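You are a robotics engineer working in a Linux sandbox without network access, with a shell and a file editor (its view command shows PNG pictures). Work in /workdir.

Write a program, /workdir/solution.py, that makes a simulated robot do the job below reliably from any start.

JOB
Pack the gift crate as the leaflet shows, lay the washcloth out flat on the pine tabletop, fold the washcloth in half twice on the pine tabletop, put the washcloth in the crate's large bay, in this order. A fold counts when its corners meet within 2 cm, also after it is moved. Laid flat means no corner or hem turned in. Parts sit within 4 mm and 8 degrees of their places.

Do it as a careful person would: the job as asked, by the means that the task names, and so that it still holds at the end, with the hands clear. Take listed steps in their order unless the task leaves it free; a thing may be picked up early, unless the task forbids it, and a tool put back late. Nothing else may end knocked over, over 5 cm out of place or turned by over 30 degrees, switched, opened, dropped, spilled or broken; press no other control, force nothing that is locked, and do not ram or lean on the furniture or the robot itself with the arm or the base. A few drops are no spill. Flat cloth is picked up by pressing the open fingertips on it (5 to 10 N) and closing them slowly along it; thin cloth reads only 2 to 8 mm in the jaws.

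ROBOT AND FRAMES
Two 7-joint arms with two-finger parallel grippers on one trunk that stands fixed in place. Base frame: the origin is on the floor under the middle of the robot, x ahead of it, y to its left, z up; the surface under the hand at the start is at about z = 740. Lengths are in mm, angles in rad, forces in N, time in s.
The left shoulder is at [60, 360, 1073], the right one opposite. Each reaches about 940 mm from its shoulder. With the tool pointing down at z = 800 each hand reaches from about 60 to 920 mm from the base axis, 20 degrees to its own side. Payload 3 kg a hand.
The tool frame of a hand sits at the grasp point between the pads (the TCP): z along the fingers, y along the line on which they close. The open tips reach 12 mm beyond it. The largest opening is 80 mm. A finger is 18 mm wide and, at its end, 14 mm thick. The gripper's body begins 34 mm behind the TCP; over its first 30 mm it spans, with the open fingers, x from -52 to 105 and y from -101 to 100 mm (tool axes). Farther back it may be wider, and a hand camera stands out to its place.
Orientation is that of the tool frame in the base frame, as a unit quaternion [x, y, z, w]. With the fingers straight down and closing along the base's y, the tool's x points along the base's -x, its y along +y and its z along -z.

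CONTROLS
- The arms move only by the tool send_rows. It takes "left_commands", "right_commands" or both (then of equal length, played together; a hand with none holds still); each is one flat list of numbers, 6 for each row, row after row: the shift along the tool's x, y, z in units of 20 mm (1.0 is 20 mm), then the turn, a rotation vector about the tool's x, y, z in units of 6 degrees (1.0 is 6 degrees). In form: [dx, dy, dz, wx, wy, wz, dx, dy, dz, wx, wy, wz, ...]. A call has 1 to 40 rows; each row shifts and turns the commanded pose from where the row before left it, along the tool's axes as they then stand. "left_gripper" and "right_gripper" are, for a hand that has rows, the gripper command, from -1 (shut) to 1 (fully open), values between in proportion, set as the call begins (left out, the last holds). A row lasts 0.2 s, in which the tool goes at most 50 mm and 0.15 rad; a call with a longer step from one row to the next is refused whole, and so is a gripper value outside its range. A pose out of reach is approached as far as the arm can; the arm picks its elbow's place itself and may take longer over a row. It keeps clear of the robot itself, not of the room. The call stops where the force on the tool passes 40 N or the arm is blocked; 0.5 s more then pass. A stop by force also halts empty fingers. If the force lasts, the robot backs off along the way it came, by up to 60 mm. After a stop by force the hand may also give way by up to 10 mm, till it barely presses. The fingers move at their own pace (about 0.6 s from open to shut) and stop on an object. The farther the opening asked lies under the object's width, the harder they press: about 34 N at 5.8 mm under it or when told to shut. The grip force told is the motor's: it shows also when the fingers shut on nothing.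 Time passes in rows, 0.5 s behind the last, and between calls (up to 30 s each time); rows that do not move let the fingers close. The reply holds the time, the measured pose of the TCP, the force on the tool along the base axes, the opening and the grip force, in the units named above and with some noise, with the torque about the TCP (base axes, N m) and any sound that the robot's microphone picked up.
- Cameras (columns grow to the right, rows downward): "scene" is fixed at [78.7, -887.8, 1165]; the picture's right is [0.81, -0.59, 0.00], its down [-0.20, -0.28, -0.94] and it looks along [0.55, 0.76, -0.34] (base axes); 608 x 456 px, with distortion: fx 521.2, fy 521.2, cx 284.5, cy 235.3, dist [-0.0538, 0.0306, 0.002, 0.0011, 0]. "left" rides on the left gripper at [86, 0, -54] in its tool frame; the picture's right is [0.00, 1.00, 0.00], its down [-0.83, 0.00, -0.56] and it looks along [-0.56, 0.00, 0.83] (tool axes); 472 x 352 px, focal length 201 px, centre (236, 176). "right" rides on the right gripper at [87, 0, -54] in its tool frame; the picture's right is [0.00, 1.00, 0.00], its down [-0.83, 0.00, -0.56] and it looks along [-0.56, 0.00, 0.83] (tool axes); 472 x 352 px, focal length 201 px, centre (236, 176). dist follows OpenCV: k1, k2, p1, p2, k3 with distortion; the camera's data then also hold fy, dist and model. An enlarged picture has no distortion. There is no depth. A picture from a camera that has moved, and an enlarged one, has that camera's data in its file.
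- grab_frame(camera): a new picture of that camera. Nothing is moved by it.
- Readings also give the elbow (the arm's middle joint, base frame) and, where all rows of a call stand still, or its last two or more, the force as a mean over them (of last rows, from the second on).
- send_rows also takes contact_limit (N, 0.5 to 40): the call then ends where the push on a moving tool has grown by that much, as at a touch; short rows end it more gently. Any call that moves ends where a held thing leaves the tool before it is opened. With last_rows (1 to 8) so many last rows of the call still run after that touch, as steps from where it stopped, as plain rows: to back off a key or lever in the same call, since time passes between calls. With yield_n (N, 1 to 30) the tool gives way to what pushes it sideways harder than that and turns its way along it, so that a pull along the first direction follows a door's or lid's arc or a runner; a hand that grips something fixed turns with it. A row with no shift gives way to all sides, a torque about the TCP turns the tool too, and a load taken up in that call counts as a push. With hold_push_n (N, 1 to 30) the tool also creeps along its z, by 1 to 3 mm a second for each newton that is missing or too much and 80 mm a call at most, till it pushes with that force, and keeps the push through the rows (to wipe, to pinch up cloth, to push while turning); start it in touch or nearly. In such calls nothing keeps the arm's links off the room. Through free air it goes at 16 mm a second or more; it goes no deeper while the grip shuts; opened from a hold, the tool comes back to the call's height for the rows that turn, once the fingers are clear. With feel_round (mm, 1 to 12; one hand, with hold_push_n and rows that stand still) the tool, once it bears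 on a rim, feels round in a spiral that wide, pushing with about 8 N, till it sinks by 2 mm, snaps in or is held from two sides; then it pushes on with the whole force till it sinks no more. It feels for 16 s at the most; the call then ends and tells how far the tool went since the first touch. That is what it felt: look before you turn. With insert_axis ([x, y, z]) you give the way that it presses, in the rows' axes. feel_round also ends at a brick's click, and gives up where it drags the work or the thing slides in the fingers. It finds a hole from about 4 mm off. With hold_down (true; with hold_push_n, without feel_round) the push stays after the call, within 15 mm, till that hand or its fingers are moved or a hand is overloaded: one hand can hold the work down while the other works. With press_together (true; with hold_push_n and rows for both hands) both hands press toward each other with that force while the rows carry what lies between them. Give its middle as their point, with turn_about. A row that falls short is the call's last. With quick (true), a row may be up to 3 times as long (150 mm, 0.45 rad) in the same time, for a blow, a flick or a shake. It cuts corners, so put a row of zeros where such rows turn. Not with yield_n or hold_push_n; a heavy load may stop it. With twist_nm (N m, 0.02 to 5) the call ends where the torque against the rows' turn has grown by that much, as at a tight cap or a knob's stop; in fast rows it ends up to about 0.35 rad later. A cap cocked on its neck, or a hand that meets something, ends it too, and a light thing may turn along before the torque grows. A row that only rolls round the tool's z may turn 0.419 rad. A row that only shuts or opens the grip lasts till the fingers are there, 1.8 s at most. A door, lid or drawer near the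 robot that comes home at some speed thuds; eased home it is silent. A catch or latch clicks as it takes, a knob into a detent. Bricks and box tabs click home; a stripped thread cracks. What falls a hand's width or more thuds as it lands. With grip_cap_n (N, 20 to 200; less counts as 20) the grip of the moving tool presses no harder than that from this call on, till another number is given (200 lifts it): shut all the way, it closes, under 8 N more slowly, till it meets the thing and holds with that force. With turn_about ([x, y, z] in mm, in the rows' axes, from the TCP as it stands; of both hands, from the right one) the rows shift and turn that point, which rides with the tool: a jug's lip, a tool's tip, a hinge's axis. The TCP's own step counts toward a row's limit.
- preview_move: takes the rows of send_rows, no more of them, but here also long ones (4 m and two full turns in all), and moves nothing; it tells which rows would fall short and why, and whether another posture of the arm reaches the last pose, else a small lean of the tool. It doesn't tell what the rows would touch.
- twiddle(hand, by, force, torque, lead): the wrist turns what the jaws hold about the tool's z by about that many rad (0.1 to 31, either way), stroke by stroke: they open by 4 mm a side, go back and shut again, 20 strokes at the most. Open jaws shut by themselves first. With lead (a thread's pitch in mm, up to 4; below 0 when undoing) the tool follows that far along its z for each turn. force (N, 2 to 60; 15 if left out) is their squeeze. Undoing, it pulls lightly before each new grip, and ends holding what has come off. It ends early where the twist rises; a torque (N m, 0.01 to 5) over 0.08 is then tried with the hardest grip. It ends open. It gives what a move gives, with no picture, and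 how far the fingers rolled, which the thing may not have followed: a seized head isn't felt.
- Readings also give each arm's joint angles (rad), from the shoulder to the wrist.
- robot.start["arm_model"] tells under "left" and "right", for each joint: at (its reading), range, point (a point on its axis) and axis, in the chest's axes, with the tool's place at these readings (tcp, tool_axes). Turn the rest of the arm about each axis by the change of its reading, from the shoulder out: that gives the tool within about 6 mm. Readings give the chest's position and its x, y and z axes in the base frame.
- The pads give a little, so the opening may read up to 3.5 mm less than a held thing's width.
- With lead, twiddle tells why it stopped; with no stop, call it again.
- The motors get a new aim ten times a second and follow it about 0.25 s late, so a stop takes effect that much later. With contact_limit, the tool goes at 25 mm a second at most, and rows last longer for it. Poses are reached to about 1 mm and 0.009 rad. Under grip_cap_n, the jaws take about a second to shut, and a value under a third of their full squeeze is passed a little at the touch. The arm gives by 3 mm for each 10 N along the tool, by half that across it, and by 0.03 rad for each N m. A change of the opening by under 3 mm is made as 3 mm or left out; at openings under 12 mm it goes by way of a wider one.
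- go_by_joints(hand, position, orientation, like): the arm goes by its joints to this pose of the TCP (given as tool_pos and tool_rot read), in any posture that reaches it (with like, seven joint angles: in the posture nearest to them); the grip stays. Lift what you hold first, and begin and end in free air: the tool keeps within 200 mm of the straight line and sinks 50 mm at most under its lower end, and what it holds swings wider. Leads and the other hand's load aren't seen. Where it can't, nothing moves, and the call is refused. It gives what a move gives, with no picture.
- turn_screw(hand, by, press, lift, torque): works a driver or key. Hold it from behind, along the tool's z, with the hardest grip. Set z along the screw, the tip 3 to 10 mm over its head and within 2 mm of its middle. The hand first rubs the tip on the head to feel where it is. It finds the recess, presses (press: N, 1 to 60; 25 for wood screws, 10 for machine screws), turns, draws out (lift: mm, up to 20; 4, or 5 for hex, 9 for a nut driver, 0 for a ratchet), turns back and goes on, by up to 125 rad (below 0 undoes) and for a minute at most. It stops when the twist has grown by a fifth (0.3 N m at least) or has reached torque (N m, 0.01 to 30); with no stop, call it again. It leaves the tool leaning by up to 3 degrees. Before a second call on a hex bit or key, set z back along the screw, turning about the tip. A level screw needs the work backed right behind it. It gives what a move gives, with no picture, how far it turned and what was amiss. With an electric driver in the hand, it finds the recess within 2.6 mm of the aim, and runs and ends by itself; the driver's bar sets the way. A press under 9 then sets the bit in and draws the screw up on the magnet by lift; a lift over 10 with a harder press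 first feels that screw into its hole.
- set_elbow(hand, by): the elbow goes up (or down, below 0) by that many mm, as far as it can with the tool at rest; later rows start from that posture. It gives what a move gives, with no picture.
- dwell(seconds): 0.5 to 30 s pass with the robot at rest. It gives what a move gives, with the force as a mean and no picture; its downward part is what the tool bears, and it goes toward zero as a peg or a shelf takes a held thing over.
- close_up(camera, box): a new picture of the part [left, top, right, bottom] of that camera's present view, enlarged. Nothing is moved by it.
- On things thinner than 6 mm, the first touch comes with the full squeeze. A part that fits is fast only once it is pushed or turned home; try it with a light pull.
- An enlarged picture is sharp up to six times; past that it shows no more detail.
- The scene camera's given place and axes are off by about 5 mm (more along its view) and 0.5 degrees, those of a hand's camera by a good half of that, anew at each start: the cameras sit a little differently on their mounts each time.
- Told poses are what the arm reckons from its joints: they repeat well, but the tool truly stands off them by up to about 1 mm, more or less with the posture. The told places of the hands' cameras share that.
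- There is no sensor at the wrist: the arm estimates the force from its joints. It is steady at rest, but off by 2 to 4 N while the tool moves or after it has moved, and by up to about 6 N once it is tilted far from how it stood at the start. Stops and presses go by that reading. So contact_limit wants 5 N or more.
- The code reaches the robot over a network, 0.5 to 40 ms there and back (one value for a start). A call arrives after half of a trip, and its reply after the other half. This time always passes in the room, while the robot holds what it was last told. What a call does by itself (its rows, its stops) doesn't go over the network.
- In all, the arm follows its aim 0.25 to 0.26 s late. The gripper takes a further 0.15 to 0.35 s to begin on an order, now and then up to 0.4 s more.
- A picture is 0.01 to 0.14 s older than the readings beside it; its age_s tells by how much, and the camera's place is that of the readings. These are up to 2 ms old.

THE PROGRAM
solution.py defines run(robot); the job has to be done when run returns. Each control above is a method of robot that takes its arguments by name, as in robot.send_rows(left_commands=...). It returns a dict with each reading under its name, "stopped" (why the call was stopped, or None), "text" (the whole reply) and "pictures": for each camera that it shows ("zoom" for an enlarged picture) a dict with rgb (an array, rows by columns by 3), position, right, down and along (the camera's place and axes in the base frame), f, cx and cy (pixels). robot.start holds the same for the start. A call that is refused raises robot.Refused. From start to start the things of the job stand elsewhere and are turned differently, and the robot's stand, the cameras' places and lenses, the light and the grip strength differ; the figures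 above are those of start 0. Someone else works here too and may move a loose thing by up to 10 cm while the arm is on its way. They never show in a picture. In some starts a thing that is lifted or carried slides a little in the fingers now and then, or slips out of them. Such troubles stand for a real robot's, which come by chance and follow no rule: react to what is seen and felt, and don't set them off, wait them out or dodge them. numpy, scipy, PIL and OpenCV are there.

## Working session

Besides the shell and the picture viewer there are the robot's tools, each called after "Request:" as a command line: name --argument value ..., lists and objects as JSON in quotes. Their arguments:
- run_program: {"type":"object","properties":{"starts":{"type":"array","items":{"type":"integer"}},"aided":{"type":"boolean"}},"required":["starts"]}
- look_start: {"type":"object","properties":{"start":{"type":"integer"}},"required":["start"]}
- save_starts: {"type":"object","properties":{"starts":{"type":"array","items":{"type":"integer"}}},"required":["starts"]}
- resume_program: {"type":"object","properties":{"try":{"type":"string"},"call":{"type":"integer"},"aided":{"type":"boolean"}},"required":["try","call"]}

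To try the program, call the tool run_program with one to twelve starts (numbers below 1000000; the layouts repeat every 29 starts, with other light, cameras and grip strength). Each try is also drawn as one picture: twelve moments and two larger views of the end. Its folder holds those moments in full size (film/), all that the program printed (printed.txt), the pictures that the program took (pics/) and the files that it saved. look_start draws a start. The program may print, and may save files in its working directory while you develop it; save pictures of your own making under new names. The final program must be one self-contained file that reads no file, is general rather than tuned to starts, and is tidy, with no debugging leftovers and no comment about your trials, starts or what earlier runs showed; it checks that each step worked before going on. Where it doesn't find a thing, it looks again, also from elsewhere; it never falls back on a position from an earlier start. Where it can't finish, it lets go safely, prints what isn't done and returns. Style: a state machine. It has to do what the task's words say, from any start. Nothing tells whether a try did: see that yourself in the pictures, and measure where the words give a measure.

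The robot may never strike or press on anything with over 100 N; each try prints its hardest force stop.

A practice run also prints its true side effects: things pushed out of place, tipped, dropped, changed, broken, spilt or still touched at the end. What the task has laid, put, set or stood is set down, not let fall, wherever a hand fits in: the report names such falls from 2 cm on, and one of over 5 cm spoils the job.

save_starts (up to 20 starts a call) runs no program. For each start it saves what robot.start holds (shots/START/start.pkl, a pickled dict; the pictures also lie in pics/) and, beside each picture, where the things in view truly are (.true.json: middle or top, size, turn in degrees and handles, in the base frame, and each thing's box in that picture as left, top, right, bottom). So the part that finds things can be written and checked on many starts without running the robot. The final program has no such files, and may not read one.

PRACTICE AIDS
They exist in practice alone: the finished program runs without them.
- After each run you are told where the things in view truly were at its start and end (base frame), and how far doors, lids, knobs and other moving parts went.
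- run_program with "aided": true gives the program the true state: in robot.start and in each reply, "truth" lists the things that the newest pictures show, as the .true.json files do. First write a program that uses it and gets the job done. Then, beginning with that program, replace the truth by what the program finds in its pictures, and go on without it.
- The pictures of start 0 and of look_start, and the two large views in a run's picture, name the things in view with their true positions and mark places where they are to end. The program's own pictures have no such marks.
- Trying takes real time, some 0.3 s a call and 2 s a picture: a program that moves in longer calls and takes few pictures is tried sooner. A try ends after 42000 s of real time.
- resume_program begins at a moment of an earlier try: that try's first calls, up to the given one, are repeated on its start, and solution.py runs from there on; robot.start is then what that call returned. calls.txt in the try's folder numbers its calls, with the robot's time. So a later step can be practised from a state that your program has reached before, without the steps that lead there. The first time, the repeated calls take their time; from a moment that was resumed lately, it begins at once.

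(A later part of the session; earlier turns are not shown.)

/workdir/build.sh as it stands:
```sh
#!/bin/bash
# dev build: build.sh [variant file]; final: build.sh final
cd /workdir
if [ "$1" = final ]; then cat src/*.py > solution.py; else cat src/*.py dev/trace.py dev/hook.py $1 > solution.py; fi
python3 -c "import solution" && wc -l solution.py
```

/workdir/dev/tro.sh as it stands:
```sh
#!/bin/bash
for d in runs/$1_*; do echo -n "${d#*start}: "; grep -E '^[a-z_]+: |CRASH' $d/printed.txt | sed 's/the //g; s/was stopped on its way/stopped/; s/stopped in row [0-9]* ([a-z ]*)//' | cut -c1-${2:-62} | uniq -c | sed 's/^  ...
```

```bash
cd /workdir && cat dev/trace.py dev/ed.py; ls runs | tail -30
```

```text
# ---- development tracing (not part of the final program)
import pickle as _pk, time as _tm
class Tracer:
    def __init__(s,robot):
        s.r=robot; s.start=robot.start; s.Refused=robot.Refused; s.n=0; s.seen=set(); s.truth={}; s.t0=_tm.time(); s.read=robot.start; s._tr(robot.start)
    def _tr(s,r):
        for t in r.get('truth') or []: s.truth[t['name']]=t
    def __getattr__(s,name):
        def f(**kw):
            try: r=getattr(s.r,name)(**kw)
            except s.r.Refused as e:
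                print('   REFUSED',name,e); raise
            s.n+=1; s._tr(r)
            if name in('grab_frame','close_up'):
                p=dict(list(r['pictures'].values())[0]); p['cam']=kw['camera']; p['truth']=r.get('truth'); p['read']={k:v for k,v in s.read.items() if k not in('pictures','truth','text','arm_model')}
                p['rgb']=cv2.imencode('.png',p['rgb'])[1]
                _pk.dump(p,open('c%03d.pkl'%s.n,'wb')); print('  #%d %s %s'%(s.n,name,kw))
            elif 'time' in r:
                s.read=r
                o='  #%d t%.1f'%(s.n,r['time'])
                for h in HANDS:
                    if h+'_commands' in kw or kw.get('hand')==h:
                        a=Arms(s); a.now=r; p=a.pose(h)
                        o+=' %s[%d] %s y%.1f l%s F%s g%.1f'%(h[0].upper(),len(kw.get(h+'_commands',[]))//6,r[h+'_tool_pos'],p.yaw,np.round(p.lean,1).tolist(),np.round(a.force(h),1).tolist(),r[h+'_finger_gap'])
                o+=' '+' '.join('%s=%s'%(k,v) for k,v in kw.items() if 'comm' not in k and 'gripper' not in k)
                if r['stopped']: o+=' STOP '+str(r['stopped'])
                ex=[l for l in r['text'].split('\n') if not l.startswith(('time','left_','right_','chest','left joints','right joints'))]
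                if ex: o+=' TXT '+' | '.join(ex)
                print(o.replace(', ',','))
                for t in r.get('truth') or []:
                    if 'foot_top_z' in t:
                        k=(t['name'],tuple(t['centre']),t['yaw'],t['tilt'])
                        if k not in s.seen and s.n>3: print('        ~',t['name'],np.int32(t['centre']).tolist(),'y%d t%d'%(t['yaw'],t['tilt']))
                        s.seen.add(k)
                    if t['name']=='washcloth' and t['own_corners']!=s.__dict__.get('lc'):
                        s.lc=t['own_corners']; print('        cloth',str(np.int32(t['own_corners']).tolist()).replace(', ',','),t.get('lies_open'),t['top_z'],{k:v for k,v in t.items() if k not in('own_corners','corners','name','box','centre','top_z','lies_open')} or '')
            return r
        return f

def _pad():
    print(' '*2100)
def _start_no():
    import os,re
    m=re.search(r'start(\d+)',os.getcwd())
    return int(m.group(1))
def edit(name,*pairs):
    import glob
    f=glob.glob(f'/workdir/src/{name}_*.py')[0] if len(name)==1 else name; s=open(f).read()
    for p in pairs:
        if len(p)==2:
            assert s.count(p[0])==1,(name,s.count(p[0]),p[0][:70]); s=s.replace(*p)
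        else:
            assert s.count(p[0])==1,(name,s.count(p[0]),p[0][:70]); a=s.index(p[0]); b=s.index(p[1],a+1) if p[1] else len(s); s=s[:a]+p[2]+s[b:]
    open(f,'w').write(s)
021_start125
021_start126
021_start128
021_start131
021_start58
021_start73
022_start112
022_start117
022_start118
022_start121
022_start122
022_start124
022_start125
022_start126
022_start128
022_start131
022_start58
022_start73
023_start200
023_start201
023_start202
023_start203
023_start204
023_start205
023_start206
023_start207
023_start208
023_start209
023_start218
023_start228
```

```bash
cd /workdir && cat > dev/v2.py <<'E'
def pack_only(J):
    f=J.check_crate
    def check_crate():
        f(); return J.finish
    J.check_crate=check_crate
def variant(J,n):
    pack_only(J)
E
./build.sh dev/v2.py
```

```text
2063 solution.py
```

Request:
run_program --starts '[200,204,207,230,231,232,233,234,235,236,237,238]' --aided true

```text
start 200: the program ran to its end; ended at 508 s after 319 calls; force stops 0; side effects: none; picture: runs/024_start200/film.png
truly, at the start (base frame, mm): crate divider middle [693.0, -230.0, 771.0], turned -12.0 degrees; bubble bath bottle middle [626.0, -370.0, 782.0], turned -130.0 degrees; lip balm middle [653.0, -311.0, 769.0], turned -19.0 degrees; guest soap middle [742.0, -394.0, 760.0], turned -30.0 degrees; gift ball middle [536.0, -235.0, 765.0], turned 141.0 degrees; gift ball middle [832.0, -373.0, 765.0], turned -113.0 degrees; gift ball middle [730.0, -314.0, 765.0], turned 15.0 degrees; washcloth middle [724.0, 243.0, 759.0], its own corners [[770.0, 329.0, 743.0], [668.0, 266.0, 743.0], [742.0, 73.0, 743.0], [835.0, 243.0, 743.0]], 35% lying open; pine tabletop top [798.0, -10.0, 740.0], turned -90.0 degrees; crate's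 large bay top [642.0, -75.0, 745.0], turned -90.0 degrees; divider rest middle [693.0, -230.0, 749.0], turned -102.0 degrees; pine gift crate middle [706.0, -75.0, 760.0], turned -90.0 degrees; leaflet middle [982.0, -200.0, 873.0], turned -90.0 degrees
truly, at the end (base frame, mm): crate divider middle [697.0, -213.0, 771.0], turned -9.0 degrees; bubble bath bottle middle [626.0, -370.0, 782.0], turned -130.0 degrees; lip balm middle [653.0, -311.0, 769.0], turned -19.0 degrees; guest soap middle [742.0, -394.0, 760.0], turned -30.0 degrees; gift ball middle [536.0, -235.0, 765.0], turned 141.0 degrees; gift ball middle [832.0, -373.0, 765.0], turned -113.0 degrees; gift ball middle [730.0, -314.0, 765.0], turned 15.0 degrees; washcloth middle [724.0, 243.0, 759.0], its own corners [[770.0, 329.0, 743.0], [668.0, 266.0, 743.0], [742.0, 73.0, 743.0], [835.0, 243.0, 743.0]], 35% lying open; pine tabletop top [798.0, -10.0, 740.0], turned -90.0 degrees; crate's large bay top [643.0, -60.0, 745.0], turned -90.0 degrees
truly, parts that move: light switch rocker turns from -7 (shut) to 7 (open) degrees: 7 at the start, 7 to 7 on the way, 7 at the end
 rest [701, -214, 749] y-99 t0
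DEPTH divider 4.1
  #317 t503.9 R[1] [684.6,-211.1,790.2] y-8.9 l[0.5,0.1] F[1.1,-0.2,-0.6] g13.0 
  #318 t505.1 R[3] [683.7,-210.8,827.6] y-8.9 l[0.5,-0.0] F[1.0,0.7,-1.8] g13.0 
  #319 t508.1 R[11] [420.6,-559.9,1041.5] y20.0 l[-0.1,0.1] F[2.3,-2.1,-1.4] g13.0 
Not done: pack the crate, lay the washcloth flat, fold it once, fold it twice, put it in the bay
CPU 88

start 204: the program ran to its end; ended at 216 s after 125 calls; force stops 0; side effects: none; picture: runs/024_start204/film.png
truly, at the start (base frame, mm): crate divider middle [414.0, -280.0, 771.0], turned -5.0 degrees; bubble bath bottle middle [516.0, -386.0, 782.0], turned 3.0 degrees; lip balm middle [576.0, -344.0, 769.0], turned 27.0 degrees; guest soap middle [610.0, -295.0, 760.0], turned -12.0 degrees; gift ball middle [362.0, -450.0, 765.0], turned -147.0 degrees; gift ball middle [578.0, -425.0, 765.0], turned -75.0 degrees; gift ball middle [360.0, -369.0, 765.0], turned -42.0 degrees; washcloth middle [561.0, 172.0, 758.0], its own corners [[558.0, 283.0, 743.0], [501.0, 186.0, 743.0], [591.0, 1.0, 743.0], [675.0, 207.0, 744.0]], 37% lying open; pine tabletop top [598.0, -60.0, 740.0], turned -90.0 degrees; crate's large bay top [442.0, -125.0, 745.0], turned -90.0 degrees; pine gift crate middle [506.0, -125.0, 760.0], turned -90.0 degrees; divider rest middle [414.0, -280.0, 749.0], turned -95.0 degrees; leaflet middle [782.0, -250.0, 873.0], turned -90.0 degrees; light switch rocker middle [884.0, -430.0, 1193.0], turned to 7.0 degrees (shut -7.0, open 7.0)
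truly, at the end (base frame, mm): crate divider middle [539.0, -122.0, 772.0], turned -90.0 degrees; bubble bath bottle middle [635.0, -56.0, 806.0], turned 3.0 degrees; lip balm middle [635.0, -105.0, 793.0], turned 27.0 degrees; guest soap middle [635.0, -174.0, 784.0], turned -90.0 degrees; gift ball middle [576.0, -58.0, 789.0], turned -87.0 degrees; gift ball middle [574.0, -122.0, 789.0], turned -75.0 degrees; gift ball middle [575.0, -184.0, 789.0], turned -117.0 degrees; washcloth middle [561.0, 172.0, 758.0], its own corners [[558.0, 283.0, 743.0], [501.0, 186.0, 743.0], [591.0, 1.0, 743.0], [675.0, 207.0, 744.0]], 37% lying open; pine tabletop top [598.0, -60.0, 740.0], turned -90.0 degrees; crate's large bay top [442.0, -122.0, 745.0], turned -90.0 degrees; divider rest middle [414.0, -280.0, 749.0], turned -95.0 degrees
truly, parts that move: light switch rocker turns from -7 (shut) to 7 (open) degrees: 7 at the start, 7 to 7 on the way, 7 at the end
ows pink ball 1.0
  #124 t213.3 R[11] [419.7,-559.4,1040.2] y19.9 l[-0.2,0.2] F[0.3,0.1,-0.1] g80.2 
  #125 t216.0 R[0] [419.7,-559.5,1040.5] y20.0 l[0.2,0.2] F[-0.1,0.4,0.9] g80.2 hand=right position=[419.7,-559.4,1040.2] like=[-0.94,-0.417,0.45,2.543,0.0,0.991,-0.682] orientation=[-0.173,0.985,0.002,-0.001]
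Not done: lay the washcloth flat, fold it once, fold it twice, put it in the bay
CPU 17

start 207: the program ran to its end; ended at 206 s after 123 calls; force stops 0; side effects: none; picture: runs/024_start207/film.png
truly, at the start (base frame, mm): crate divider middle [553.0, -228.0, 771.0], turned -1.0 degrees; bubble bath bottle middle [568.0, -406.0, 782.0], turned 153.0 degrees; lip balm middle [635.0, -381.0, 769.0], turned -91.0 degrees; guest soap middle [701.0, -270.0, 760.0], turned 30.0 degrees; gift ball middle [498.0, -303.0, 765.0], turned 121.0 degrees; gift ball middle [741.0, -337.0, 765.0], turned 0.0 degrees; gift ball middle [604.0, -318.0, 765.0], turned 65.0 degrees; washcloth middle [600.0, 254.0, 759.0], its own corners [[618.0, 344.0, 743.0], [537.0, 273.0, 743.0], [628.0, 81.0, 743.0], [710.0, 279.0, 744.0]], 37% lying open; pine tabletop top [698.0, -10.0, 740.0], turned -90.0 degrees; crate's large bay top [542.0, -75.0, 745.0], turned -90.0 degrees; divider rest middle [553.0, -228.0, 749.0], turned -91.0 degrees; pine gift crate middle [606.0, -75.0, 760.0], turned -90.0 degrees; leaflet middle [882.0, -200.0, 873.0], turned -90.0 degrees; light switch rocker middle [984.0, -380.0, 1193.0], turned to 7.0 degrees (shut -7.0, open 7.0)
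truly, at the end (base frame, mm): crate divider middle [638.0, -74.0, 772.0], turned -90.0 degrees; bubble bath bottle middle [735.0, -8.0, 806.0], turned 153.0 degrees; lip balm middle [735.0, -59.0, 793.0], turned -91.0 degrees; guest soap middle [734.0, -126.0, 784.0], turned -90.0 degrees; gift ball middle [674.0, -11.0, 789.0], turned 166.0 degrees; gift ball middle [675.0, -74.0, 789.0], turned 15.0 degrees; gift ball middle [676.0, -138.0, 789.0], turned 65.0 degrees; washcloth middle [600.0, 254.0, 759.0], its own corners [[618.0, 344.0, 743.0], [537.0, 273.0, 743.0], [628.0, 81.0, 743.0], [710.0, 279.0, 744.0]], 37% lying open; pine tabletop top [698.0, -10.0, 740.0], turned -90.0 degrees; crate's large bay top [542.0, -75.0, 745.0], turned -90.0 degrees
truly, parts that move: light switch rocker turns from -7 (shut) to 7 (open) degrees: 7 at the start, 7 to 7 on the way, 7 at the end
all 1.0
  #122 t204.1 R[13] [418.7,-560.5,1040.4] y19.9 l[0.1,-0.1] F[0.0,0.0,0.7] g80.1 
  #123 t205.7 R[0] [419.0,-560.4,1040.7] y19.9 l[0.0,0.0] F[0.1,0.5,0.6] g80.1 hand=right position=[418.7,-560.5,1040.4] like=[-0.9510000000000001,-0.391,0.45,2.552,0.0,0.97,-0.77] orientation=[-0.173,0.985,-0.001,0.001]
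Not done: lay the washcloth flat, fold it once, fold it twice, put it in the bay
CPU 17

start 230: the program ran to its end; ended at 369 s after 203 calls; force stops 0; side effects: none; picture: runs/024_start230/film.png
truly, at the start (base frame, mm): crate divider middle [502.0, -273.0, 771.0], turned 4.0 degrees; bubble bath bottle middle [611.0, -360.0, 782.0], turned 179.0 degrees; lip balm middle [704.0, -447.0, 769.0], turned -43.0 degrees; guest soap middle [661.0, -307.0, 760.0], turned 17.0 degrees; gift ball middle [462.0, -361.0, 765.0], turned -88.0 degrees; gift ball middle [394.0, -448.0, 765.0], turned -77.0 degrees; gift ball middle [496.0, -441.0, 765.0], turned -67.0 degrees; washcloth middle [566.0, 202.0, 758.0], its own corners [[545.0, 289.0, 743.0], [504.0, 195.0, 743.0], [666.0, 57.0, 743.0], [658.0, 274.0, 744.0]], 36% lying open; pine tabletop top [648.0, -60.0, 740.0], turned -90.0 degrees; crate's large bay top [492.0, -125.0, 745.0], turned -90.0 degrees; divider rest middle [502.0, -273.0, 749.0], turned -86.0 degrees; pine gift crate middle [556.0, -125.0, 760.0], turned -90.0 degrees; leaflet middle [832.0, -250.0, 873.0], turned -90.0 degrees
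truly, at the end (base frame, mm): crate divider middle [590.0, -108.0, 772.0], turned -91.0 degrees; bubble bath bottle middle [687.0, -42.0, 806.0], turned 178.0 degrees; lip balm middle [687.0, -92.0, 793.0], turned -44.0 degrees; guest soap middle [685.0, -160.0, 784.0], turned -90.0 degrees; gift ball middle [627.0, -44.0, 789.0], turned -13.0 degrees; gift ball middle [626.0, -107.0, 789.0], turned 72.0 degrees; gift ball middle [626.0, -170.0, 789.0], turned -67.0 degrees; washcloth middle [566.0, 202.0, 758.0], its own corners [[545.0, 289.0, 743.0], [504.0, 195.0, 743.0], [666.0, 57.0, 743.0], [658.0, 274.0, 744.0]], 36% lying open; pine tabletop top [648.0, -60.0, 740.0], turned -90.0 degrees; crate's large bay top [493.0, -107.0, 745.0], turned -90.0 degrees; divider rest middle [502.0, -271.0, 749.0], turned -85.0 degrees
truly, parts that move: light switch rocker turns from -7 (shut) to 7 (open) degrees: 7 at the start, 7 to 7 on the way, 7 at the end
hows pink ball 1.0
  #202 t365.9 R[12] [422.1,-560.2,1038.8] y20.2 l[-0.0,0.2] F[-0.6,-0.3,0.7] g79.7 
  #203 t369.0 R[0] [422.5,-560.4,1039.0] y20.1 l[0.2,0.2] F[-0.7,0.3,-0.5] g79.7 hand=right position=[422.1,-560.2,1038.8] like=[-0.904,-0.579,0.45,2.52,0.0,1.073,-0.463] orientation=[-0.175,0.984,0.002,0.0]
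Not done: lay the washcloth flat, fold it once, fold it twice, put it in the bay
CPU 42

start 231: the program ran to its end; ended at 219 s after 123 calls; force stops 0; side effects: none; picture: runs/024_start231/film.png
truly, at the start (base frame, mm): crate divider middle [661.0, -220.0, 771.0], turned -5.0 degrees; bubble bath bottle middle [666.0, -289.0, 782.0], turned -84.0 degrees; lip balm middle [579.0, -288.0, 769.0], turned -44.0 degrees; guest soap middle [732.0, -376.0, 760.0], turned -146.0 degrees; gift ball middle [508.0, -377.0, 765.0], turned 32.0 degrees; gift ball middle [822.0, -290.0, 765.0], turned 49.0 degrees; gift ball middle [629.0, -348.0, 765.0], turned 176.0 degrees; washcloth middle [720.0, 277.0, 760.0], its own corners [[768.0, 373.0, 743.0], [675.0, 308.0, 744.0], [679.0, 113.0, 743.0], [832.0, 260.0, 743.0]], 35% lying open; pine tabletop top [798.0, -10.0, 740.0], turned -90.0 degrees; crate's large bay top [642.0, -75.0, 745.0], turned -90.0 degrees; pine gift crate middle [706.0, -75.0, 760.0], turned -90.0 degrees
truly, at the end (base frame, mm): crate divider middle [739.0, -75.0, 772.0], turned 90.0 degrees; bubble bath bottle middle [834.0, -8.0, 806.0], turned -24.0 degrees; lip balm middle [834.0, -58.0, 793.0], turned 0.0 degrees; guest soap middle [834.0, -127.0, 784.0], turned 90.0 degrees; gift ball middle [774.0, -11.0, 789.0], turned 62.0 degrees; gift ball middle [776.0, -74.0, 789.0], turned 49.0 degrees; gift ball middle [774.0, -137.0, 789.0], turned 161.0 degrees; washcloth middle [720.0, 277.0, 760.0], its own corners [[768.0, 373.0, 743.0], [675.0, 308.0, 744.0], [679.0, 113.0, 743.0], [832.0, 260.0, 743.0]], 35% lying open; crate's large bay top [642.0, -74.0, 745.0], turned -90.0 degrees
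s soap 1.0
  shows lip balm 0.5
  shows lip balm 0.56
  shows bottle 0.53
  shows bottle 0.62
  shows blue ball 1.0
  shows blue ball 1.0
  shows green ball 1.0
  shows green ball 1.0
  shows pink ball 1.0
  shows pink ball 1.0
  #123 t218.8 R[14] [418.8,-559.4,1039.6] y19.9 l[0.3,0.1] F[-0.4,1.9,-0.3] g80.0 
Not done: lay the washcloth flat, fold it once, fold it twice, put it in the bay
CPU 17

start 232: the program ran to its end; ended at 680 s after 391 calls; force stops 0; side effects: none; picture: runs/024_start232/film.png
truly, at the start (base frame, mm): crate divider middle [552.0, -239.0, 771.0], turned -4.0 degrees; bubble bath bottle middle [559.0, -401.0, 782.0], turned -49.0 degrees; lip balm middle [371.0, -346.0, 769.0], turned 141.0 degrees; guest soap middle [638.0, -342.0, 760.0], turned -145.0 degrees; gift ball middle [451.0, -399.0, 765.0], turned 143.0 degrees; gift ball middle [539.0, -325.0, 765.0], turned 0.0 degrees; gift ball middle [400.0, -240.0, 765.0], turned -77.0 degrees; washcloth middle [616.0, 260.0, 759.0], its own corners [[591.0, 371.0, 743.0], [556.0, 265.0, 743.0], [688.0, 100.0, 743.0], [717.0, 312.0, 744.0]], 35% lying open; pine tabletop top [648.0, -10.0, 740.0], turned -90.0 degrees; crate's large bay top [492.0, -75.0, 745.0], turned -90.0 degrees; divider rest middle [552.0, -239.0, 749.0], turned -94.0 degrees; leaflet middle [832.0, -200.0, 873.0], turned -90.0 degrees; pine gift crate middle [556.0, -75.0, 760.0], turned -90.0 degrees; light switch rocker middle [934.0, -380.0, 1193.0], turned to 7.0 degrees (shut -7.0, open 7.0)
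truly, at the end (base frame, mm): crate divider middle [594.0, -30.0, 772.0], turned -91.0 degrees; bubble bath bottle middle [691.0, 35.0, 806.0], turned -50.0 degrees; lip balm middle [691.0, -16.0, 793.0], turned 155.0 degrees; guest soap middle [690.0, -84.0, 784.0], turned 89.0 degrees; gift ball middle [633.0, 31.0, 789.0], turned -127.0 degrees; gift ball middle [632.0, -31.0, 789.0], turned 89.0 degrees; gift ball middle [630.0, -94.0, 789.0], turned -78.0 degrees; washcloth middle [616.0, 260.0, 759.0], its own corners [[591.0, 371.0, 743.0], [556.0, 265.0, 743.0], [688.0, 100.0, 743.0], [717.0, 312.0, 744.0]], 35% lying open; pine tabletop top [648.0, -10.0, 740.0], turned -90.0 degrees; crate's large bay top [498.0, -28.0, 745.0], turned -91.0 degrees
truly, parts that move: light switch rocker turns from -7 (shut) to 7 (open) degrees: 7 at the start, 7 to 7 on the way, 7 at the end
1.0
  #390 t678.1 R[13] [418.4,-559.7,1041.0] y19.8 l[0.0,-0.2] F[0.4,-1.1,0.4] g79.6 
  #391 t679.8 R[0] [418.4,-559.7,1041.3] y19.9 l[-0.1,-0.0] F[0.6,-0.7,0.3] g79.6 hand=right position=[418.4,-559.7,1041.0] like=[-0.9470000000000001,-0.398,0.45,2.553,0.0,0.974,-0.747] orientation=[-0.172,0.985,-0.002,0.0]
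Not done: lay the washcloth flat, fold it once, fold it twice, put it in the bay
CPU 95

start 233: the program ran to its end; ended at 591 s after 337 calls; force stops 0; side effects: none; picture: runs/024_start233/film.png
truly, at the start (base frame, mm): crate divider middle [414.0, -280.0, 771.0], turned -5.0 degrees; bubble bath bottle middle [516.0, -386.0, 782.0], turned 3.0 degrees; lip balm middle [576.0, -344.0, 769.0], turned 27.0 degrees; guest soap middle [610.0, -295.0, 760.0], turned -12.0 degrees; gift ball middle [362.0, -450.0, 765.0], turned -147.0 degrees; gift ball middle [578.0, -425.0, 765.0], turned -75.0 degrees; gift ball middle [360.0, -369.0, 765.0], turned -42.0 degrees; washcloth middle [561.0, 172.0, 758.0], its own corners [[558.0, 283.0, 743.0], [501.0, 186.0, 743.0], [591.0, 1.0, 743.0], [675.0, 207.0, 744.0]], 37% lying open; pine tabletop top [598.0, -60.0, 740.0], turned -90.0 degrees; crate's large bay top [442.0, -125.0, 745.0], turned -90.0 degrees; divider rest middle [414.0, -280.0, 749.0], turned -95.0 degrees; pine gift crate middle [506.0, -125.0, 760.0], turned -90.0 degrees; leaflet middle [782.0, -250.0, 873.0], turned -90.0 degrees
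truly, at the end (base frame, mm): crate divider middle [406.0, -270.0, 771.0], turned -8.0 degrees; bubble bath bottle middle [516.0, -386.0, 782.0], turned 3.0 degrees; lip balm middle [576.0, -344.0, 769.0], turned 27.0 degrees; guest soap middle [610.0, -295.0, 760.0], turned -12.0 degrees; gift ball middle [362.0, -450.0, 765.0], turned -147.0 degrees; gift ball middle [578.0, -425.0, 765.0], turned -75.0 degrees; gift ball middle [360.0, -369.0, 765.0], turned -42.0 degrees; washcloth middle [562.0, 173.0, 758.0], its own corners [[558.0, 283.0, 743.0], [501.0, 186.0, 743.0], [587.0, 33.0, 746.0], [675.0, 207.0, 744.0]], 36% lying open; pine tabletop top [598.0, -60.0, 740.0], turned -90.0 degrees; crate's large bay top [447.0, -71.0, 745.0], turned -91.0 degrees; divider rest middle [416.0, -272.0, 749.0], turned -98.0 degrees
truly, parts that move: light switch rocker turns from -7 (shut) to 7 (open) degrees: 7 at the start, 7 to 7 on the way, 7 at the end
89.4 R[20] [419.7,-559.9,1039.9] y20.0 l[0.3,0.1] F[-1.1,0.9,1.0] g13.1 
  #337 t591.1 R[0] [419.8,-560.0,1040.3] y20.2 l[0.2,0.2] F[-0.1,-0.5,0.9] g13.1 hand=right position=[419.7,-559.9,1039.9] like=[-0.9490000000000001,-0.396,0.45,2.552,0.0,0.969,-0.747] orientation=[-0.174,0.985,0.0,0.003]
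Not done: pack the crate, lay the washcloth flat, fold it once, fold it twice, put it in the bay
CPU 92

start 234: the program ran to its end; ended at 211 s after 126 calls; force stops 0; side effects: none; picture: runs/024_start234/film.png
truly, at the start (base frame, mm): crate divider middle [647.0, -170.0, 771.0], turned 1.0 degrees; bubble bath bottle middle [792.0, -260.0, 782.0], turned 146.0 degrees; lip balm middle [718.0, -333.0, 769.0], turned 89.0 degrees; guest soap middle [709.0, -268.0, 760.0], turned 25.0 degrees; gift ball middle [494.0, -235.0, 765.0], turned -117.0 degrees; gift ball middle [583.0, -364.0, 765.0], turned -78.0 degrees; gift ball middle [509.0, -315.0, 765.0], turned 4.0 degrees; washcloth middle [645.0, 304.0, 759.0], its own corners [[634.0, 399.0, 743.0], [580.0, 305.0, 743.0], [721.0, 145.0, 743.0], [745.0, 359.0, 746.0]], 37% lying open; pine tabletop top [748.0, 40.0, 740.0], turned -90.0 degrees; crate's large bay top [592.0, -25.0, 745.0], turned -90.0 degrees; divider rest middle [647.0, -170.0, 749.0], turned -89.0 degrees; pine gift crate middle [656.0, -25.0, 760.0], turned -90.0 degrees; leaflet middle [932.0, -150.0, 873.0], turned -90.0 degrees
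truly, at the end (base frame, mm): crate divider middle [689.0, -25.0, 772.0], turned 90.0 degrees; bubble bath bottle middle [784.0, 40.0, 806.0], turned -154.0 degrees; lip balm middle [785.0, -9.0, 793.0], turned 60.0 degrees; guest soap middle [784.0, -76.0, 784.0], turned 90.0 degrees; gift ball middle [725.0, 37.0, 789.0], turned -73.0 degrees; gift ball middle [724.0, -26.0, 789.0], turned -57.0 degrees; gift ball middle [724.0, -89.0, 789.0], turned 4.0 degrees; washcloth middle [645.0, 304.0, 759.0], its own corners [[634.0, 399.0, 743.0], [580.0, 305.0, 743.0], [721.0, 145.0, 743.0], [745.0, 359.0, 746.0]], 37% lying open; crate's large bay top [592.0, -25.0, 745.0], turned -90.0 degrees
truly, parts that move: light switch rocker turns from -7 (shut) to 7 (open) degrees: 7 at the start, 7 to 7 on the way, 7 at the end
 soap 1.0
  shows lip balm 0.5
  shows lip balm 0.6
  shows bottle 0.51
  shows bottle 0.67
  shows blue ball 1.0
  shows blue ball 1.0
  shows green ball 1.0
  shows green ball 1.0
  shows pink ball 1.0
  shows pink ball 1.0
  #126 t210.6 R[14] [418.1,-560.2,1039.7] y19.8 l[-0.0,0.2] F[-0.3,-1.9,-0.5] g80.1 
Not done: lay the washcloth flat, fold it once, fold it twice, put it in the bay
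CPU 17

start 235: the program ran to its end; ended at 282 s after 164 calls; force stops 0; side effects: none; picture: runs/024_start235/film.png
truly, at the start (base frame, mm): crate divider middle [529.0, -230.0, 771.0], turned -7.0 degrees; bubble bath bottle middle [531.0, -342.0, 782.0], turned -22.0 degrees; lip balm middle [394.0, -315.0, 769.0], turned -159.0 degrees; guest soap middle [633.0, -303.0, 760.0], turned -127.0 degrees; gift ball middle [382.0, -388.0, 765.0], turned -42.0 degrees; gift ball middle [607.0, -390.0, 765.0], turned 98.0 degrees; gift ball middle [460.0, -297.0, 765.0], turned -177.0 degrees; washcloth middle [537.0, 279.0, 758.0], its own corners [[522.0, 375.0, 743.0], [474.0, 275.0, 743.0], [621.0, 121.0, 743.0], [629.0, 342.0, 744.0]], 37% lying open; pine tabletop top [648.0, -10.0, 740.0], turned -90.0 degrees; crate's large bay top [492.0, -75.0, 745.0], turned -90.0 degrees; pine gift crate middle [556.0, -75.0, 760.0], turned -90.0 degrees; divider rest middle [529.0, -230.0, 749.0], turned -97.0 degrees; leaflet middle [832.0, -200.0, 873.0], turned -90.0 degrees; light switch rocker middle [934.0, -380.0, 1193.0], turned to 7.0 degrees (shut -7.0, open 7.0)
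truly, at the end (base frame, mm): crate divider middle [588.0, -73.0, 772.0], turned -90.0 degrees; bubble bath bottle middle [684.0, -8.0, 806.0], turned -20.0 degrees; lip balm middle [685.0, -57.0, 793.0], turned -158.0 degrees; guest soap middle [683.0, -125.0, 784.0], turned -90.0 degrees; gift ball middle [624.0, -10.0, 789.0], turned 2.0 degrees; gift ball middle [625.0, -73.0, 789.0], turned 98.0 degrees; gift ball middle [624.0, -136.0, 789.0], turned -147.0 degrees; washcloth middle [537.0, 279.0, 758.0], its own corners [[522.0, 375.0, 743.0], [474.0, 275.0, 743.0], [621.0, 121.0, 743.0], [629.0, 342.0, 744.0]], 37% lying open; pine tabletop top [648.0, -10.0, 740.0], turned -90.0 degrees; crate's large bay top [492.0, -72.0, 745.0], turned -90.0 degrees
truly, parts that move: light switch rocker turns from -7 (shut) to 7 (open) degrees: 7 at the start, 7 to 7 on the way, 7 at the end
s soap 1.0
  shows lip balm 0.5
  shows lip balm 0.54
  shows bottle 0.53
  shows bottle 0.67
  shows blue ball 1.0
  shows blue ball 1.0
  shows green ball 1.0
  shows green ball 1.0
  shows pink ball 1.0
  shows pink ball 1.0
  #164 t282.1 R[12] [419.5,-560.6,1039.5] y19.8 l[0.1,0.2] F[-2.6,1.2,-0.1] g79.8 
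Not done: lay the washcloth flat, fold it once, fold it twice, put it in the bay
CPU 33

start 236: the program ran to its end; ended at 289 s after 174 calls; force stops 0; side effects: none; picture: runs/024_start236/film.png
truly, at the start (base frame, mm): crate divider middle [553.0, -228.0, 771.0], turned -1.0 degrees; bubble bath bottle middle [568.0, -406.0, 782.0], turned 153.0 degrees; lip balm middle [635.0, -381.0, 769.0], turned -91.0 degrees; guest soap middle [701.0, -270.0, 760.0], turned 30.0 degrees; gift ball middle [498.0, -303.0, 765.0], turned 121.0 degrees; gift ball middle [741.0, -337.0, 765.0], turned 0.0 degrees; gift ball middle [604.0, -318.0, 765.0], turned 65.0 degrees; washcloth middle [600.0, 254.0, 759.0], its own corners [[618.0, 344.0, 743.0], [537.0, 273.0, 743.0], [628.0, 81.0, 743.0], [710.0, 279.0, 744.0]], 37% lying open; pine tabletop top [698.0, -10.0, 740.0], turned -90.0 degrees; crate's large bay top [542.0, -75.0, 745.0], turned -90.0 degrees; divider rest middle [553.0, -228.0, 749.0], turned -91.0 degrees; pine gift crate middle [606.0, -75.0, 760.0], turned -90.0 degrees
truly, at the end (base frame, mm): crate divider middle [638.0, -75.0, 772.0], turned -90.0 degrees; bubble bath bottle middle [734.0, -8.0, 806.0], turned 154.0 degrees; lip balm middle [735.0, -57.0, 793.0], turned -92.0 degrees; guest soap middle [735.0, -125.0, 784.0], turned -90.0 degrees; gift ball middle [674.0, -11.0, 789.0], turned 166.0 degrees; gift ball middle [675.0, -74.0, 789.0], turned 15.0 degrees; gift ball middle [675.0, -138.0, 789.0], turned 65.0 degrees; washcloth middle [600.0, 254.0, 759.0], its own corners [[618.0, 344.0, 743.0], [537.0, 273.0, 743.0], [628.0, 81.0, 743.0], [710.0, 279.0, 744.0]], 37% lying open; pine tabletop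 top [698.0, -10.0, 740.0], turned -90.0 degrees; crate's large bay top [542.0, -75.0, 745.0], turned -90.0 degrees
truly, parts that move: light switch rocker turns from -7 (shut) to 7 (open) degrees: 7 at the start, 7 to 7 on the way, 7 at the end
all 1.0
  #173 t287.6 R[13] [418.7,-560.0,1039.8] y20.3 l[0.2,0.0] F[1.3,1.2,-2.2] g80.0 
  #174 t289.1 R[0] [419.1,-559.7,1039.8] y20.3 l[0.1,0.0] F[1.3,2.3,-1.8] g80.0 hand=right position=[418.7,-560.0,1039.8] like=[-0.9550000000000001,-0.389,0.45,2.553,0.0,0.969,-0.785] orientation=[-0.176,0.984,0.0,0.002]
Not done: lay the washcloth flat, fold it once, fold it twice, put it in the bay
CPU 30

start 237: the program ran to its end; ended at 281 s after 160 calls; force stops 0; side effects: none; picture: runs/024_start237/film.png
truly, at the start (base frame, mm): crate divider middle [604.0, -137.0, 771.0], turned -4.0 degrees; bubble bath bottle middle [545.0, -300.0, 782.0], turned 22.0 degrees; lip balm middle [567.0, -235.0, 769.0], turned -47.0 degrees; guest soap middle [626.0, -233.0, 760.0], turned -128.0 degrees; gift ball middle [450.0, -268.0, 765.0], turned 36.0 degrees; gift ball middle [732.0, -239.0, 765.0], turned 100.0 degrees; gift ball middle [444.0, -142.0, 765.0], turned 90.0 degrees; washcloth middle [586.0, 372.0, 759.0], its own corners [[573.0, 469.0, 744.0], [524.0, 377.0, 743.0], [639.0, 209.0, 743.0], [686.0, 432.0, 747.0]], 36% lying open; pine tabletop top [698.0, 90.0, 740.0], turned -90.0 degrees; crate's large bay top [541.0, 25.0, 745.0], turned -90.0 degrees; divider rest middle [604.0, -137.0, 749.0], turned -94.0 degrees; pine gift crate middle [606.0, 25.0, 760.0], turned -90.0 degrees; leaflet middle [882.0, -100.0, 873.0], turned -90.0 degrees
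truly, at the end (base frame, mm): crate divider middle [638.0, 27.0, 772.0], turned -90.0 degrees; bubble bath bottle middle [734.0, 95.0, 806.0], turned 126.0 degrees; lip balm middle [735.0, 44.0, 793.0], turned 44.0 degrees; guest soap middle [733.0, -24.0, 784.0], turned 90.0 degrees; gift ball middle [675.0, 92.0, 789.0], turned 98.0 degrees; gift ball middle [673.0, 28.0, 789.0], turned 115.0 degrees; gift ball middle [674.0, -35.0, 789.0], turned 105.0 degrees; washcloth middle [586.0, 372.0, 759.0], its own corners [[573.0, 469.0, 744.0], [524.0, 377.0, 743.0], [639.0, 209.0, 743.0], [686.0, 432.0, 747.0]], 36% lying open; pine tabletop top [698.0, 90.0, 740.0], turned -90.0 degrees; crate's large bay top [542.0, 28.0, 745.0], turned -90.0 degrees
truly, parts that move: light switch rocker turns from -7 (shut) to 7 (open) degrees: 7 at the start, 7 to 7 on the way, 7 at the end
ws pink ball 1.0
  #159 t279.5 R[15] [419.6,-559.7,1041.1] y19.8 l[-0.1,0.1] F[0.3,1.4,-0.8] g80.0 
  #160 t281.4 R[0] [419.8,-560.0,1041.8] y19.8 l[0.1,-0.1] F[1.2,1.7,0.9] g80.0 hand=right position=[419.6,-559.7,1041.1] like=[-0.942,-0.407,0.45,2.545,0.0,0.988,-0.707] orientation=[-0.172,0.985,0.001,-0.001]
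Not done: lay the washcloth flat, fold it once, fold it twice, put it in the bay
CPU 27

start 238: the program ran to its end; ended at 284 s after 167 calls; force stops 0; side effects: none; picture: runs/024_start238/film.png
truly, at the start (base frame, mm): crate divider middle [588.0, -225.0, 771.0], turned 2.0 degrees; bubble bath bottle middle [566.0, -405.0, 782.0], turned -175.0 degrees; lip balm middle [635.0, -278.0, 769.0], turned -152.0 degrees; guest soap middle [719.0, -307.0, 760.0], turned -4.0 degrees; gift ball middle [554.0, -333.0, 765.0], turned 156.0 degrees; gift ball middle [734.0, -370.0, 765.0], turned -154.0 degrees; gift ball middle [448.0, -305.0, 765.0], turned -110.0 degrees; washcloth middle [593.0, 240.0, 759.0], its own corners [[577.0, 329.0, 743.0], [529.0, 234.0, 743.0], [681.0, 88.0, 743.0], [686.0, 300.0, 743.0]], 36% lying open; pine tabletop top [698.0, -10.0, 740.0], turned -90.0 degrees; crate's large bay top [542.0, -75.0, 745.0], turned -90.0 degrees; divider rest middle [588.0, -225.0, 749.0], turned -88.0 degrees; pine gift crate middle [606.0, -75.0, 760.0], turned -90.0 degrees; leaflet middle [882.0, -200.0, 873.0], turned -90.0 degrees
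truly, at the end (base frame, mm): crate divider middle [639.0, -74.0, 772.0], turned -90.0 degrees; bubble bath bottle middle [736.0, -9.0, 806.0], turned -175.0 degrees; lip balm middle [735.0, -58.0, 793.0], turned -153.0 degrees; guest soap middle [734.0, -127.0, 784.0], turned -90.0 degrees; gift ball middle [676.0, -11.0, 789.0], turned 172.0 degrees; gift ball middle [675.0, -74.0, 789.0], turned -139.0 degrees; gift ball middle [676.0, -137.0, 789.0], turned -125.0 degrees; washcloth middle [593.0, 240.0, 759.0], its own corners [[577.0, 329.0, 743.0], [529.0, 234.0, 743.0], [681.0, 88.0, 743.0], [686.0, 300.0, 743.0]], 36% lying open; pine tabletop top [698.0, -10.0, 740.0], turned -90.0 degrees; crate's large bay top [542.0, -75.0, 745.0], turned -90.0 degrees
 soap 1.0
  shows lip balm 0.5
  shows lip balm 0.57
  shows bottle 0.52
  shows bottle 0.64
  shows blue ball 1.0
  shows blue ball 1.0
  shows green ball 1.0
  shows green ball 1.0
  shows pink ball 1.0
  shows pink ball 1.0
  #167 t283.9 R[13] [420.5,-558.6,1041.5] y19.8 l[0.1,-0.1] F[0.3,-0.5,-1.5] g79.9 
Not done: lay the washcloth flat, fold it once, fold it twice, put it in the bay
CPU 29
```

```bash
cd /workdir; for s in 200 204 207 230 231 232 233 234 235 236 237 238; do echo "== $s: $(grep -E '^(PLAN divider|END|DEPTH divider|insert:|pick:|carry:|put_back:|find_)' runs/024_start$s/printed.txt | sed 's/DEPTH divider/D/; s/PLAN divider right//; s/insert: the divider does not go in/X/' | head -24 | tr '\n' ';' | cut -c1-330)"; done
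```

```text
== 200:  10.0 5.0 168 90 True;END [-1.3  0.7];D 19.5;X;D 4.1;D 4.0; 10.0 5.0 167 90 True;END [-0.6  0.6];D 36.8;D 17.7;X;D 9.8;D 7.9; 10.0 5.0 167 90 True;END [-0.7  0.5];D 38.4;D 20.9;X;D 9.3;D 8.8; 0.0 5.0 -14 0 False;END [-1.4  0.3];D 24.2;X;
== 204:  10.0 5.0 175 90 True;END [0.2 0.5];D 6.7;
== 207:  0.0 5.0 179 90 True;END [ 2.4 -0.7];D 6.2;
== 230:  0.0 5.0 184 90 True;END [0.2 0.4];D 21.2;X;D 4.2;D 4.3; 0.0 5.0 184 90 True;END [-0.3  0.2];D 19.2;X;D 4.1;D 4.1; 0.0 5.0 184 90 True;END [-0.8 -0.1];D 20.2;X;D 3.6;D 3.5; 0.0 5.0 185 90 True;END [0.1 0.5];D 6.3;
== 231:  10.0 5.0 -5 90 True;END [-3.3 -0.6];D 6.8;
== 232:  0.0 5.0 176 90 True;END [-0.5  1.1];D 19.3;X;D 13.9;D 12.0; 0.0 5.0 176 90 True;END [-0.9  1.1];D 18.8;X;D 13.4;D 10.0; 0.0 5.0 176 90 True;END [-0.8  0.9];D 19.2;X;D 14.2;D 11.0; 0.0 5.0 175 90 True;END [-0.9  1. ];D 36.4;D 34.2;D 34.8;D 31.6;
== 233:  10.0 5.0 175 90 True;END [-1.   0.6];D 19.3;X;D 13.3;D 13.5; 10.0 5.0 175 90 True;END [-1.5  0.6];D 37.8;D 36.3;D 20.2;X;D 11.4;D 9.4; 10.0 5.0 174 90 True;END [-2.1  0.4];D 37.2;D 20.0;X;D 11.9;D 12.1; 10.0 5.0 175 90 True;END [-1.8  0.6];D 19.1;
== 234:  0.0 5.0 1 90 True;END [-2.1 -0.2];D 5.2;
== 235:  0.0 5.0 169 90 True;END [-4.6 -0. ];D 5.6;carry: the right hand was stopped on its way: stopped in row 4 (right hand): the held thing left the tool; the commanded pose is now the measured one;pick: the green ball is not where it was;
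== 236:  0.0 5.0 179 90 True;END [-2.2 -0.5];D 6.0;pick: the soap is not where it was;carry: the crate does not show where it was;
== 237:  0.0 5.0 177 90 True;END [ 0.2 -0.5];D 5.9;carry: the crate does not show where it was;
== 238:  0.0 5.0 182 90 True;END [-0.2  0.7];D 5.9;carry: the crate does not show where it was;pick: the pink ball is not where it was;
```

```bash
cd /workdir && grep -n -m1 'PLAN divider' runs/024_start233/printed.txt; awk '/PLAN divider/{c++} c==1' runs/024_start233/printed.txt | grep -v cloth | head -50 | cut -c1-200; grep CAL runs/024_start233/printed.txt
```

```text
51:PLAN divider right 10.0 5.0 175 90 True
PLAN divider right 10.0 5.0 175 90 True
  #40 t71.4 R[15] [428.3,-281.4,829.3] y175.3 l[-10.0,0.6] F[0.4,-0.2,0.5] g20.9 
  #41 close_up {'camera': 'right', 'box': [143, 0, 299, 289]}
  meas divider [ 415.4 -279.8   -4.6    5. ] [ 415.4 -279.4   -4.7    5. ] 1.0
  shows divider 1.0
  #42 t73.8 R[9] [428.5,-280.5,790.7] y175.3 l[-9.8,0.9] F[0.5,0.3,0.7] g20.9 contact_limit=9
  #43 t75.2 R[1] [428.5,-280.5,790.7] y175.3 l[-9.7,0.9] F[0.6,0.2,0.6] g4.8 grip_cap_n=30
        ~ crate divider [414, -279, 771] y-5 t0
        ~ divider rest [414, -279, 749] y-95 t0
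  #44 t76.1 R[2] [428.7,-280.6,812.0] y175.3 l[-9.7,1.0] F[0.4,0.3,-1.3] g5.1 
        ~ crate divider [414, -279, 792] y-5 t0
  #45 t79.9 R[16] [602.0,-109.2,841.5] y90.1 l[0.1,10.0] F[0.2,1.4,0.2] g5.1 
        ~ crate divider [602, -95, 822] y-90 t0
  #46 close_up {'camera': 'right', 'box': [164, 0, 278, 154]}
END [-1.   0.6]
  #47 t81.5 R[4] [538.2,-139.7,841.4] y89.6 l[0.1,10.0] F[1.0,0.5,0.4] g5.1 
        ~ crate divider [538, -125, 822] y-90 t0
  #48 close_up {'camera': 'right', 'box': [0, 0, 275, 261]}
  crate [ 506.5 -124.4    0.1    0. ] 0.97
  #49 t82.3 R[1] [538.3,-137.6,837.5] y89.8 l[0.1,10.0] F[-1.3,-0.8,0.7] g5.1 
        ~ crate divider [539, -123, 818] y-90 t0
  #50 t85.7 R[18] [538.8,-138.7,804.8] y89.5 l[0.2,10.5] F[0.4,-1.5,1.3] g5.1 contact_limit=8 STOP stopped in row 14 (right hand): the force on the tool changed by as much as was asked; the commanded 
        ~ crate divider [539, -121, 788] y-90 t10
        ~ pine gift crate [507, -120, 760] y-90 t0
DEPTH divider 19.3
insert: the divider does not go in
  #51 t89.5 R[16] [429.2,-280.2,822.2] y174.8 l[-10.1,0.3] F[-0.9,-0.3,0.0] g5.1 
        ~ crate divider [412, -279, 806] y-5 t10
  #52 t92.1 R[14] [429.9,-279.9,799.1] y174.7 l[-9.4,0.7] F[-0.6,0.5,0.7] g5.1 contact_limit=8 STOP stopped in row 11 (right hand): the force on the tool changed by as much as was asked; the commanded
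        ~ crate divider [413, -278, 782] y-5 t8
DEPTH divider 13.3
  #53 t93.1 R[6] [430.3,-280.4,799.2] y174.7 l[-9.7,0.7] F[0.2,0.5,0.3] g5.1 contact_limit=8 STOP stopped in row 2 (right hand): the force on the tool changed by as much as was asked; the commanded po
        ~ crate divider [413, -279, 782] y-5 t9
DEPTH divider 13.5
  #54 t94.5 R[1] [429.5,-280.4,799.1] y174.7 l[-9.7,0.7] F[0.2,-0.1,0.7] g13.1 
        ~ crate divider [411, -279, 771] y-5 t1
  #55 t95.6 R[3] [428.7,-280.3,837.8] y174.7 l[-9.6,0.7] F[0.3,0.0,-0.8] g13.1 
        ~ crate divider [411, -280, 771] y-5 t1
  #56 t100.7 R[22] [620.8,-119.9,1078.9] y0.0 l[-0.5,-0.1] F[-1.4,-1.3,0.4] g79.8 
        ~ crate divider [411, -279, 771] y-5 t0
  #57 grab_frame {'camera': 'right'}
  #58 grab_frame {'camera': 'left'}
  #59 t104.3 R[5] [610.3,-113.8,933.2] y24.1 l[0.1,0.0] F[-0.7,0.5,-0.2] g79.8 
  #60 close_up {'camera': 'right', 'box': [111, 0, 368, 209]}
  #61 close_up {'camera': 'right', 'box': [111, 0, 368, 209]}
  crate [ 506.6 -119.8   -0.2    0. ] 1.0
  #62 t107.1 R[10] [555.9,-321.2,1029.1] y79.6 l[-2.8,-14.4] F[-2.1,0.1,0.5] g79.8 
  #63 close_up {'camera': 'right', 'box': [96, 0, 439, 223]}
  #64 t108.5 R[4] [425.6,-321.7,1028.8] y79.6 l[-2.8,-14.4] F[-0.2,0.0,-0.3] g79.8 
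  #65 close_up {'camera': 'right', 'box': [6, 0, 338, 235]}
CAL [ 506.6 -124.3    0.     0. ] [ 1.6 -1.5 -1.2] [0.3 0.1 0.2] 1.0
CAL [ 506.2 -125.2   -0.     0. ] [0.7 1.  2.6] [ 0.2 -0.3 -0. ] 0.99
```

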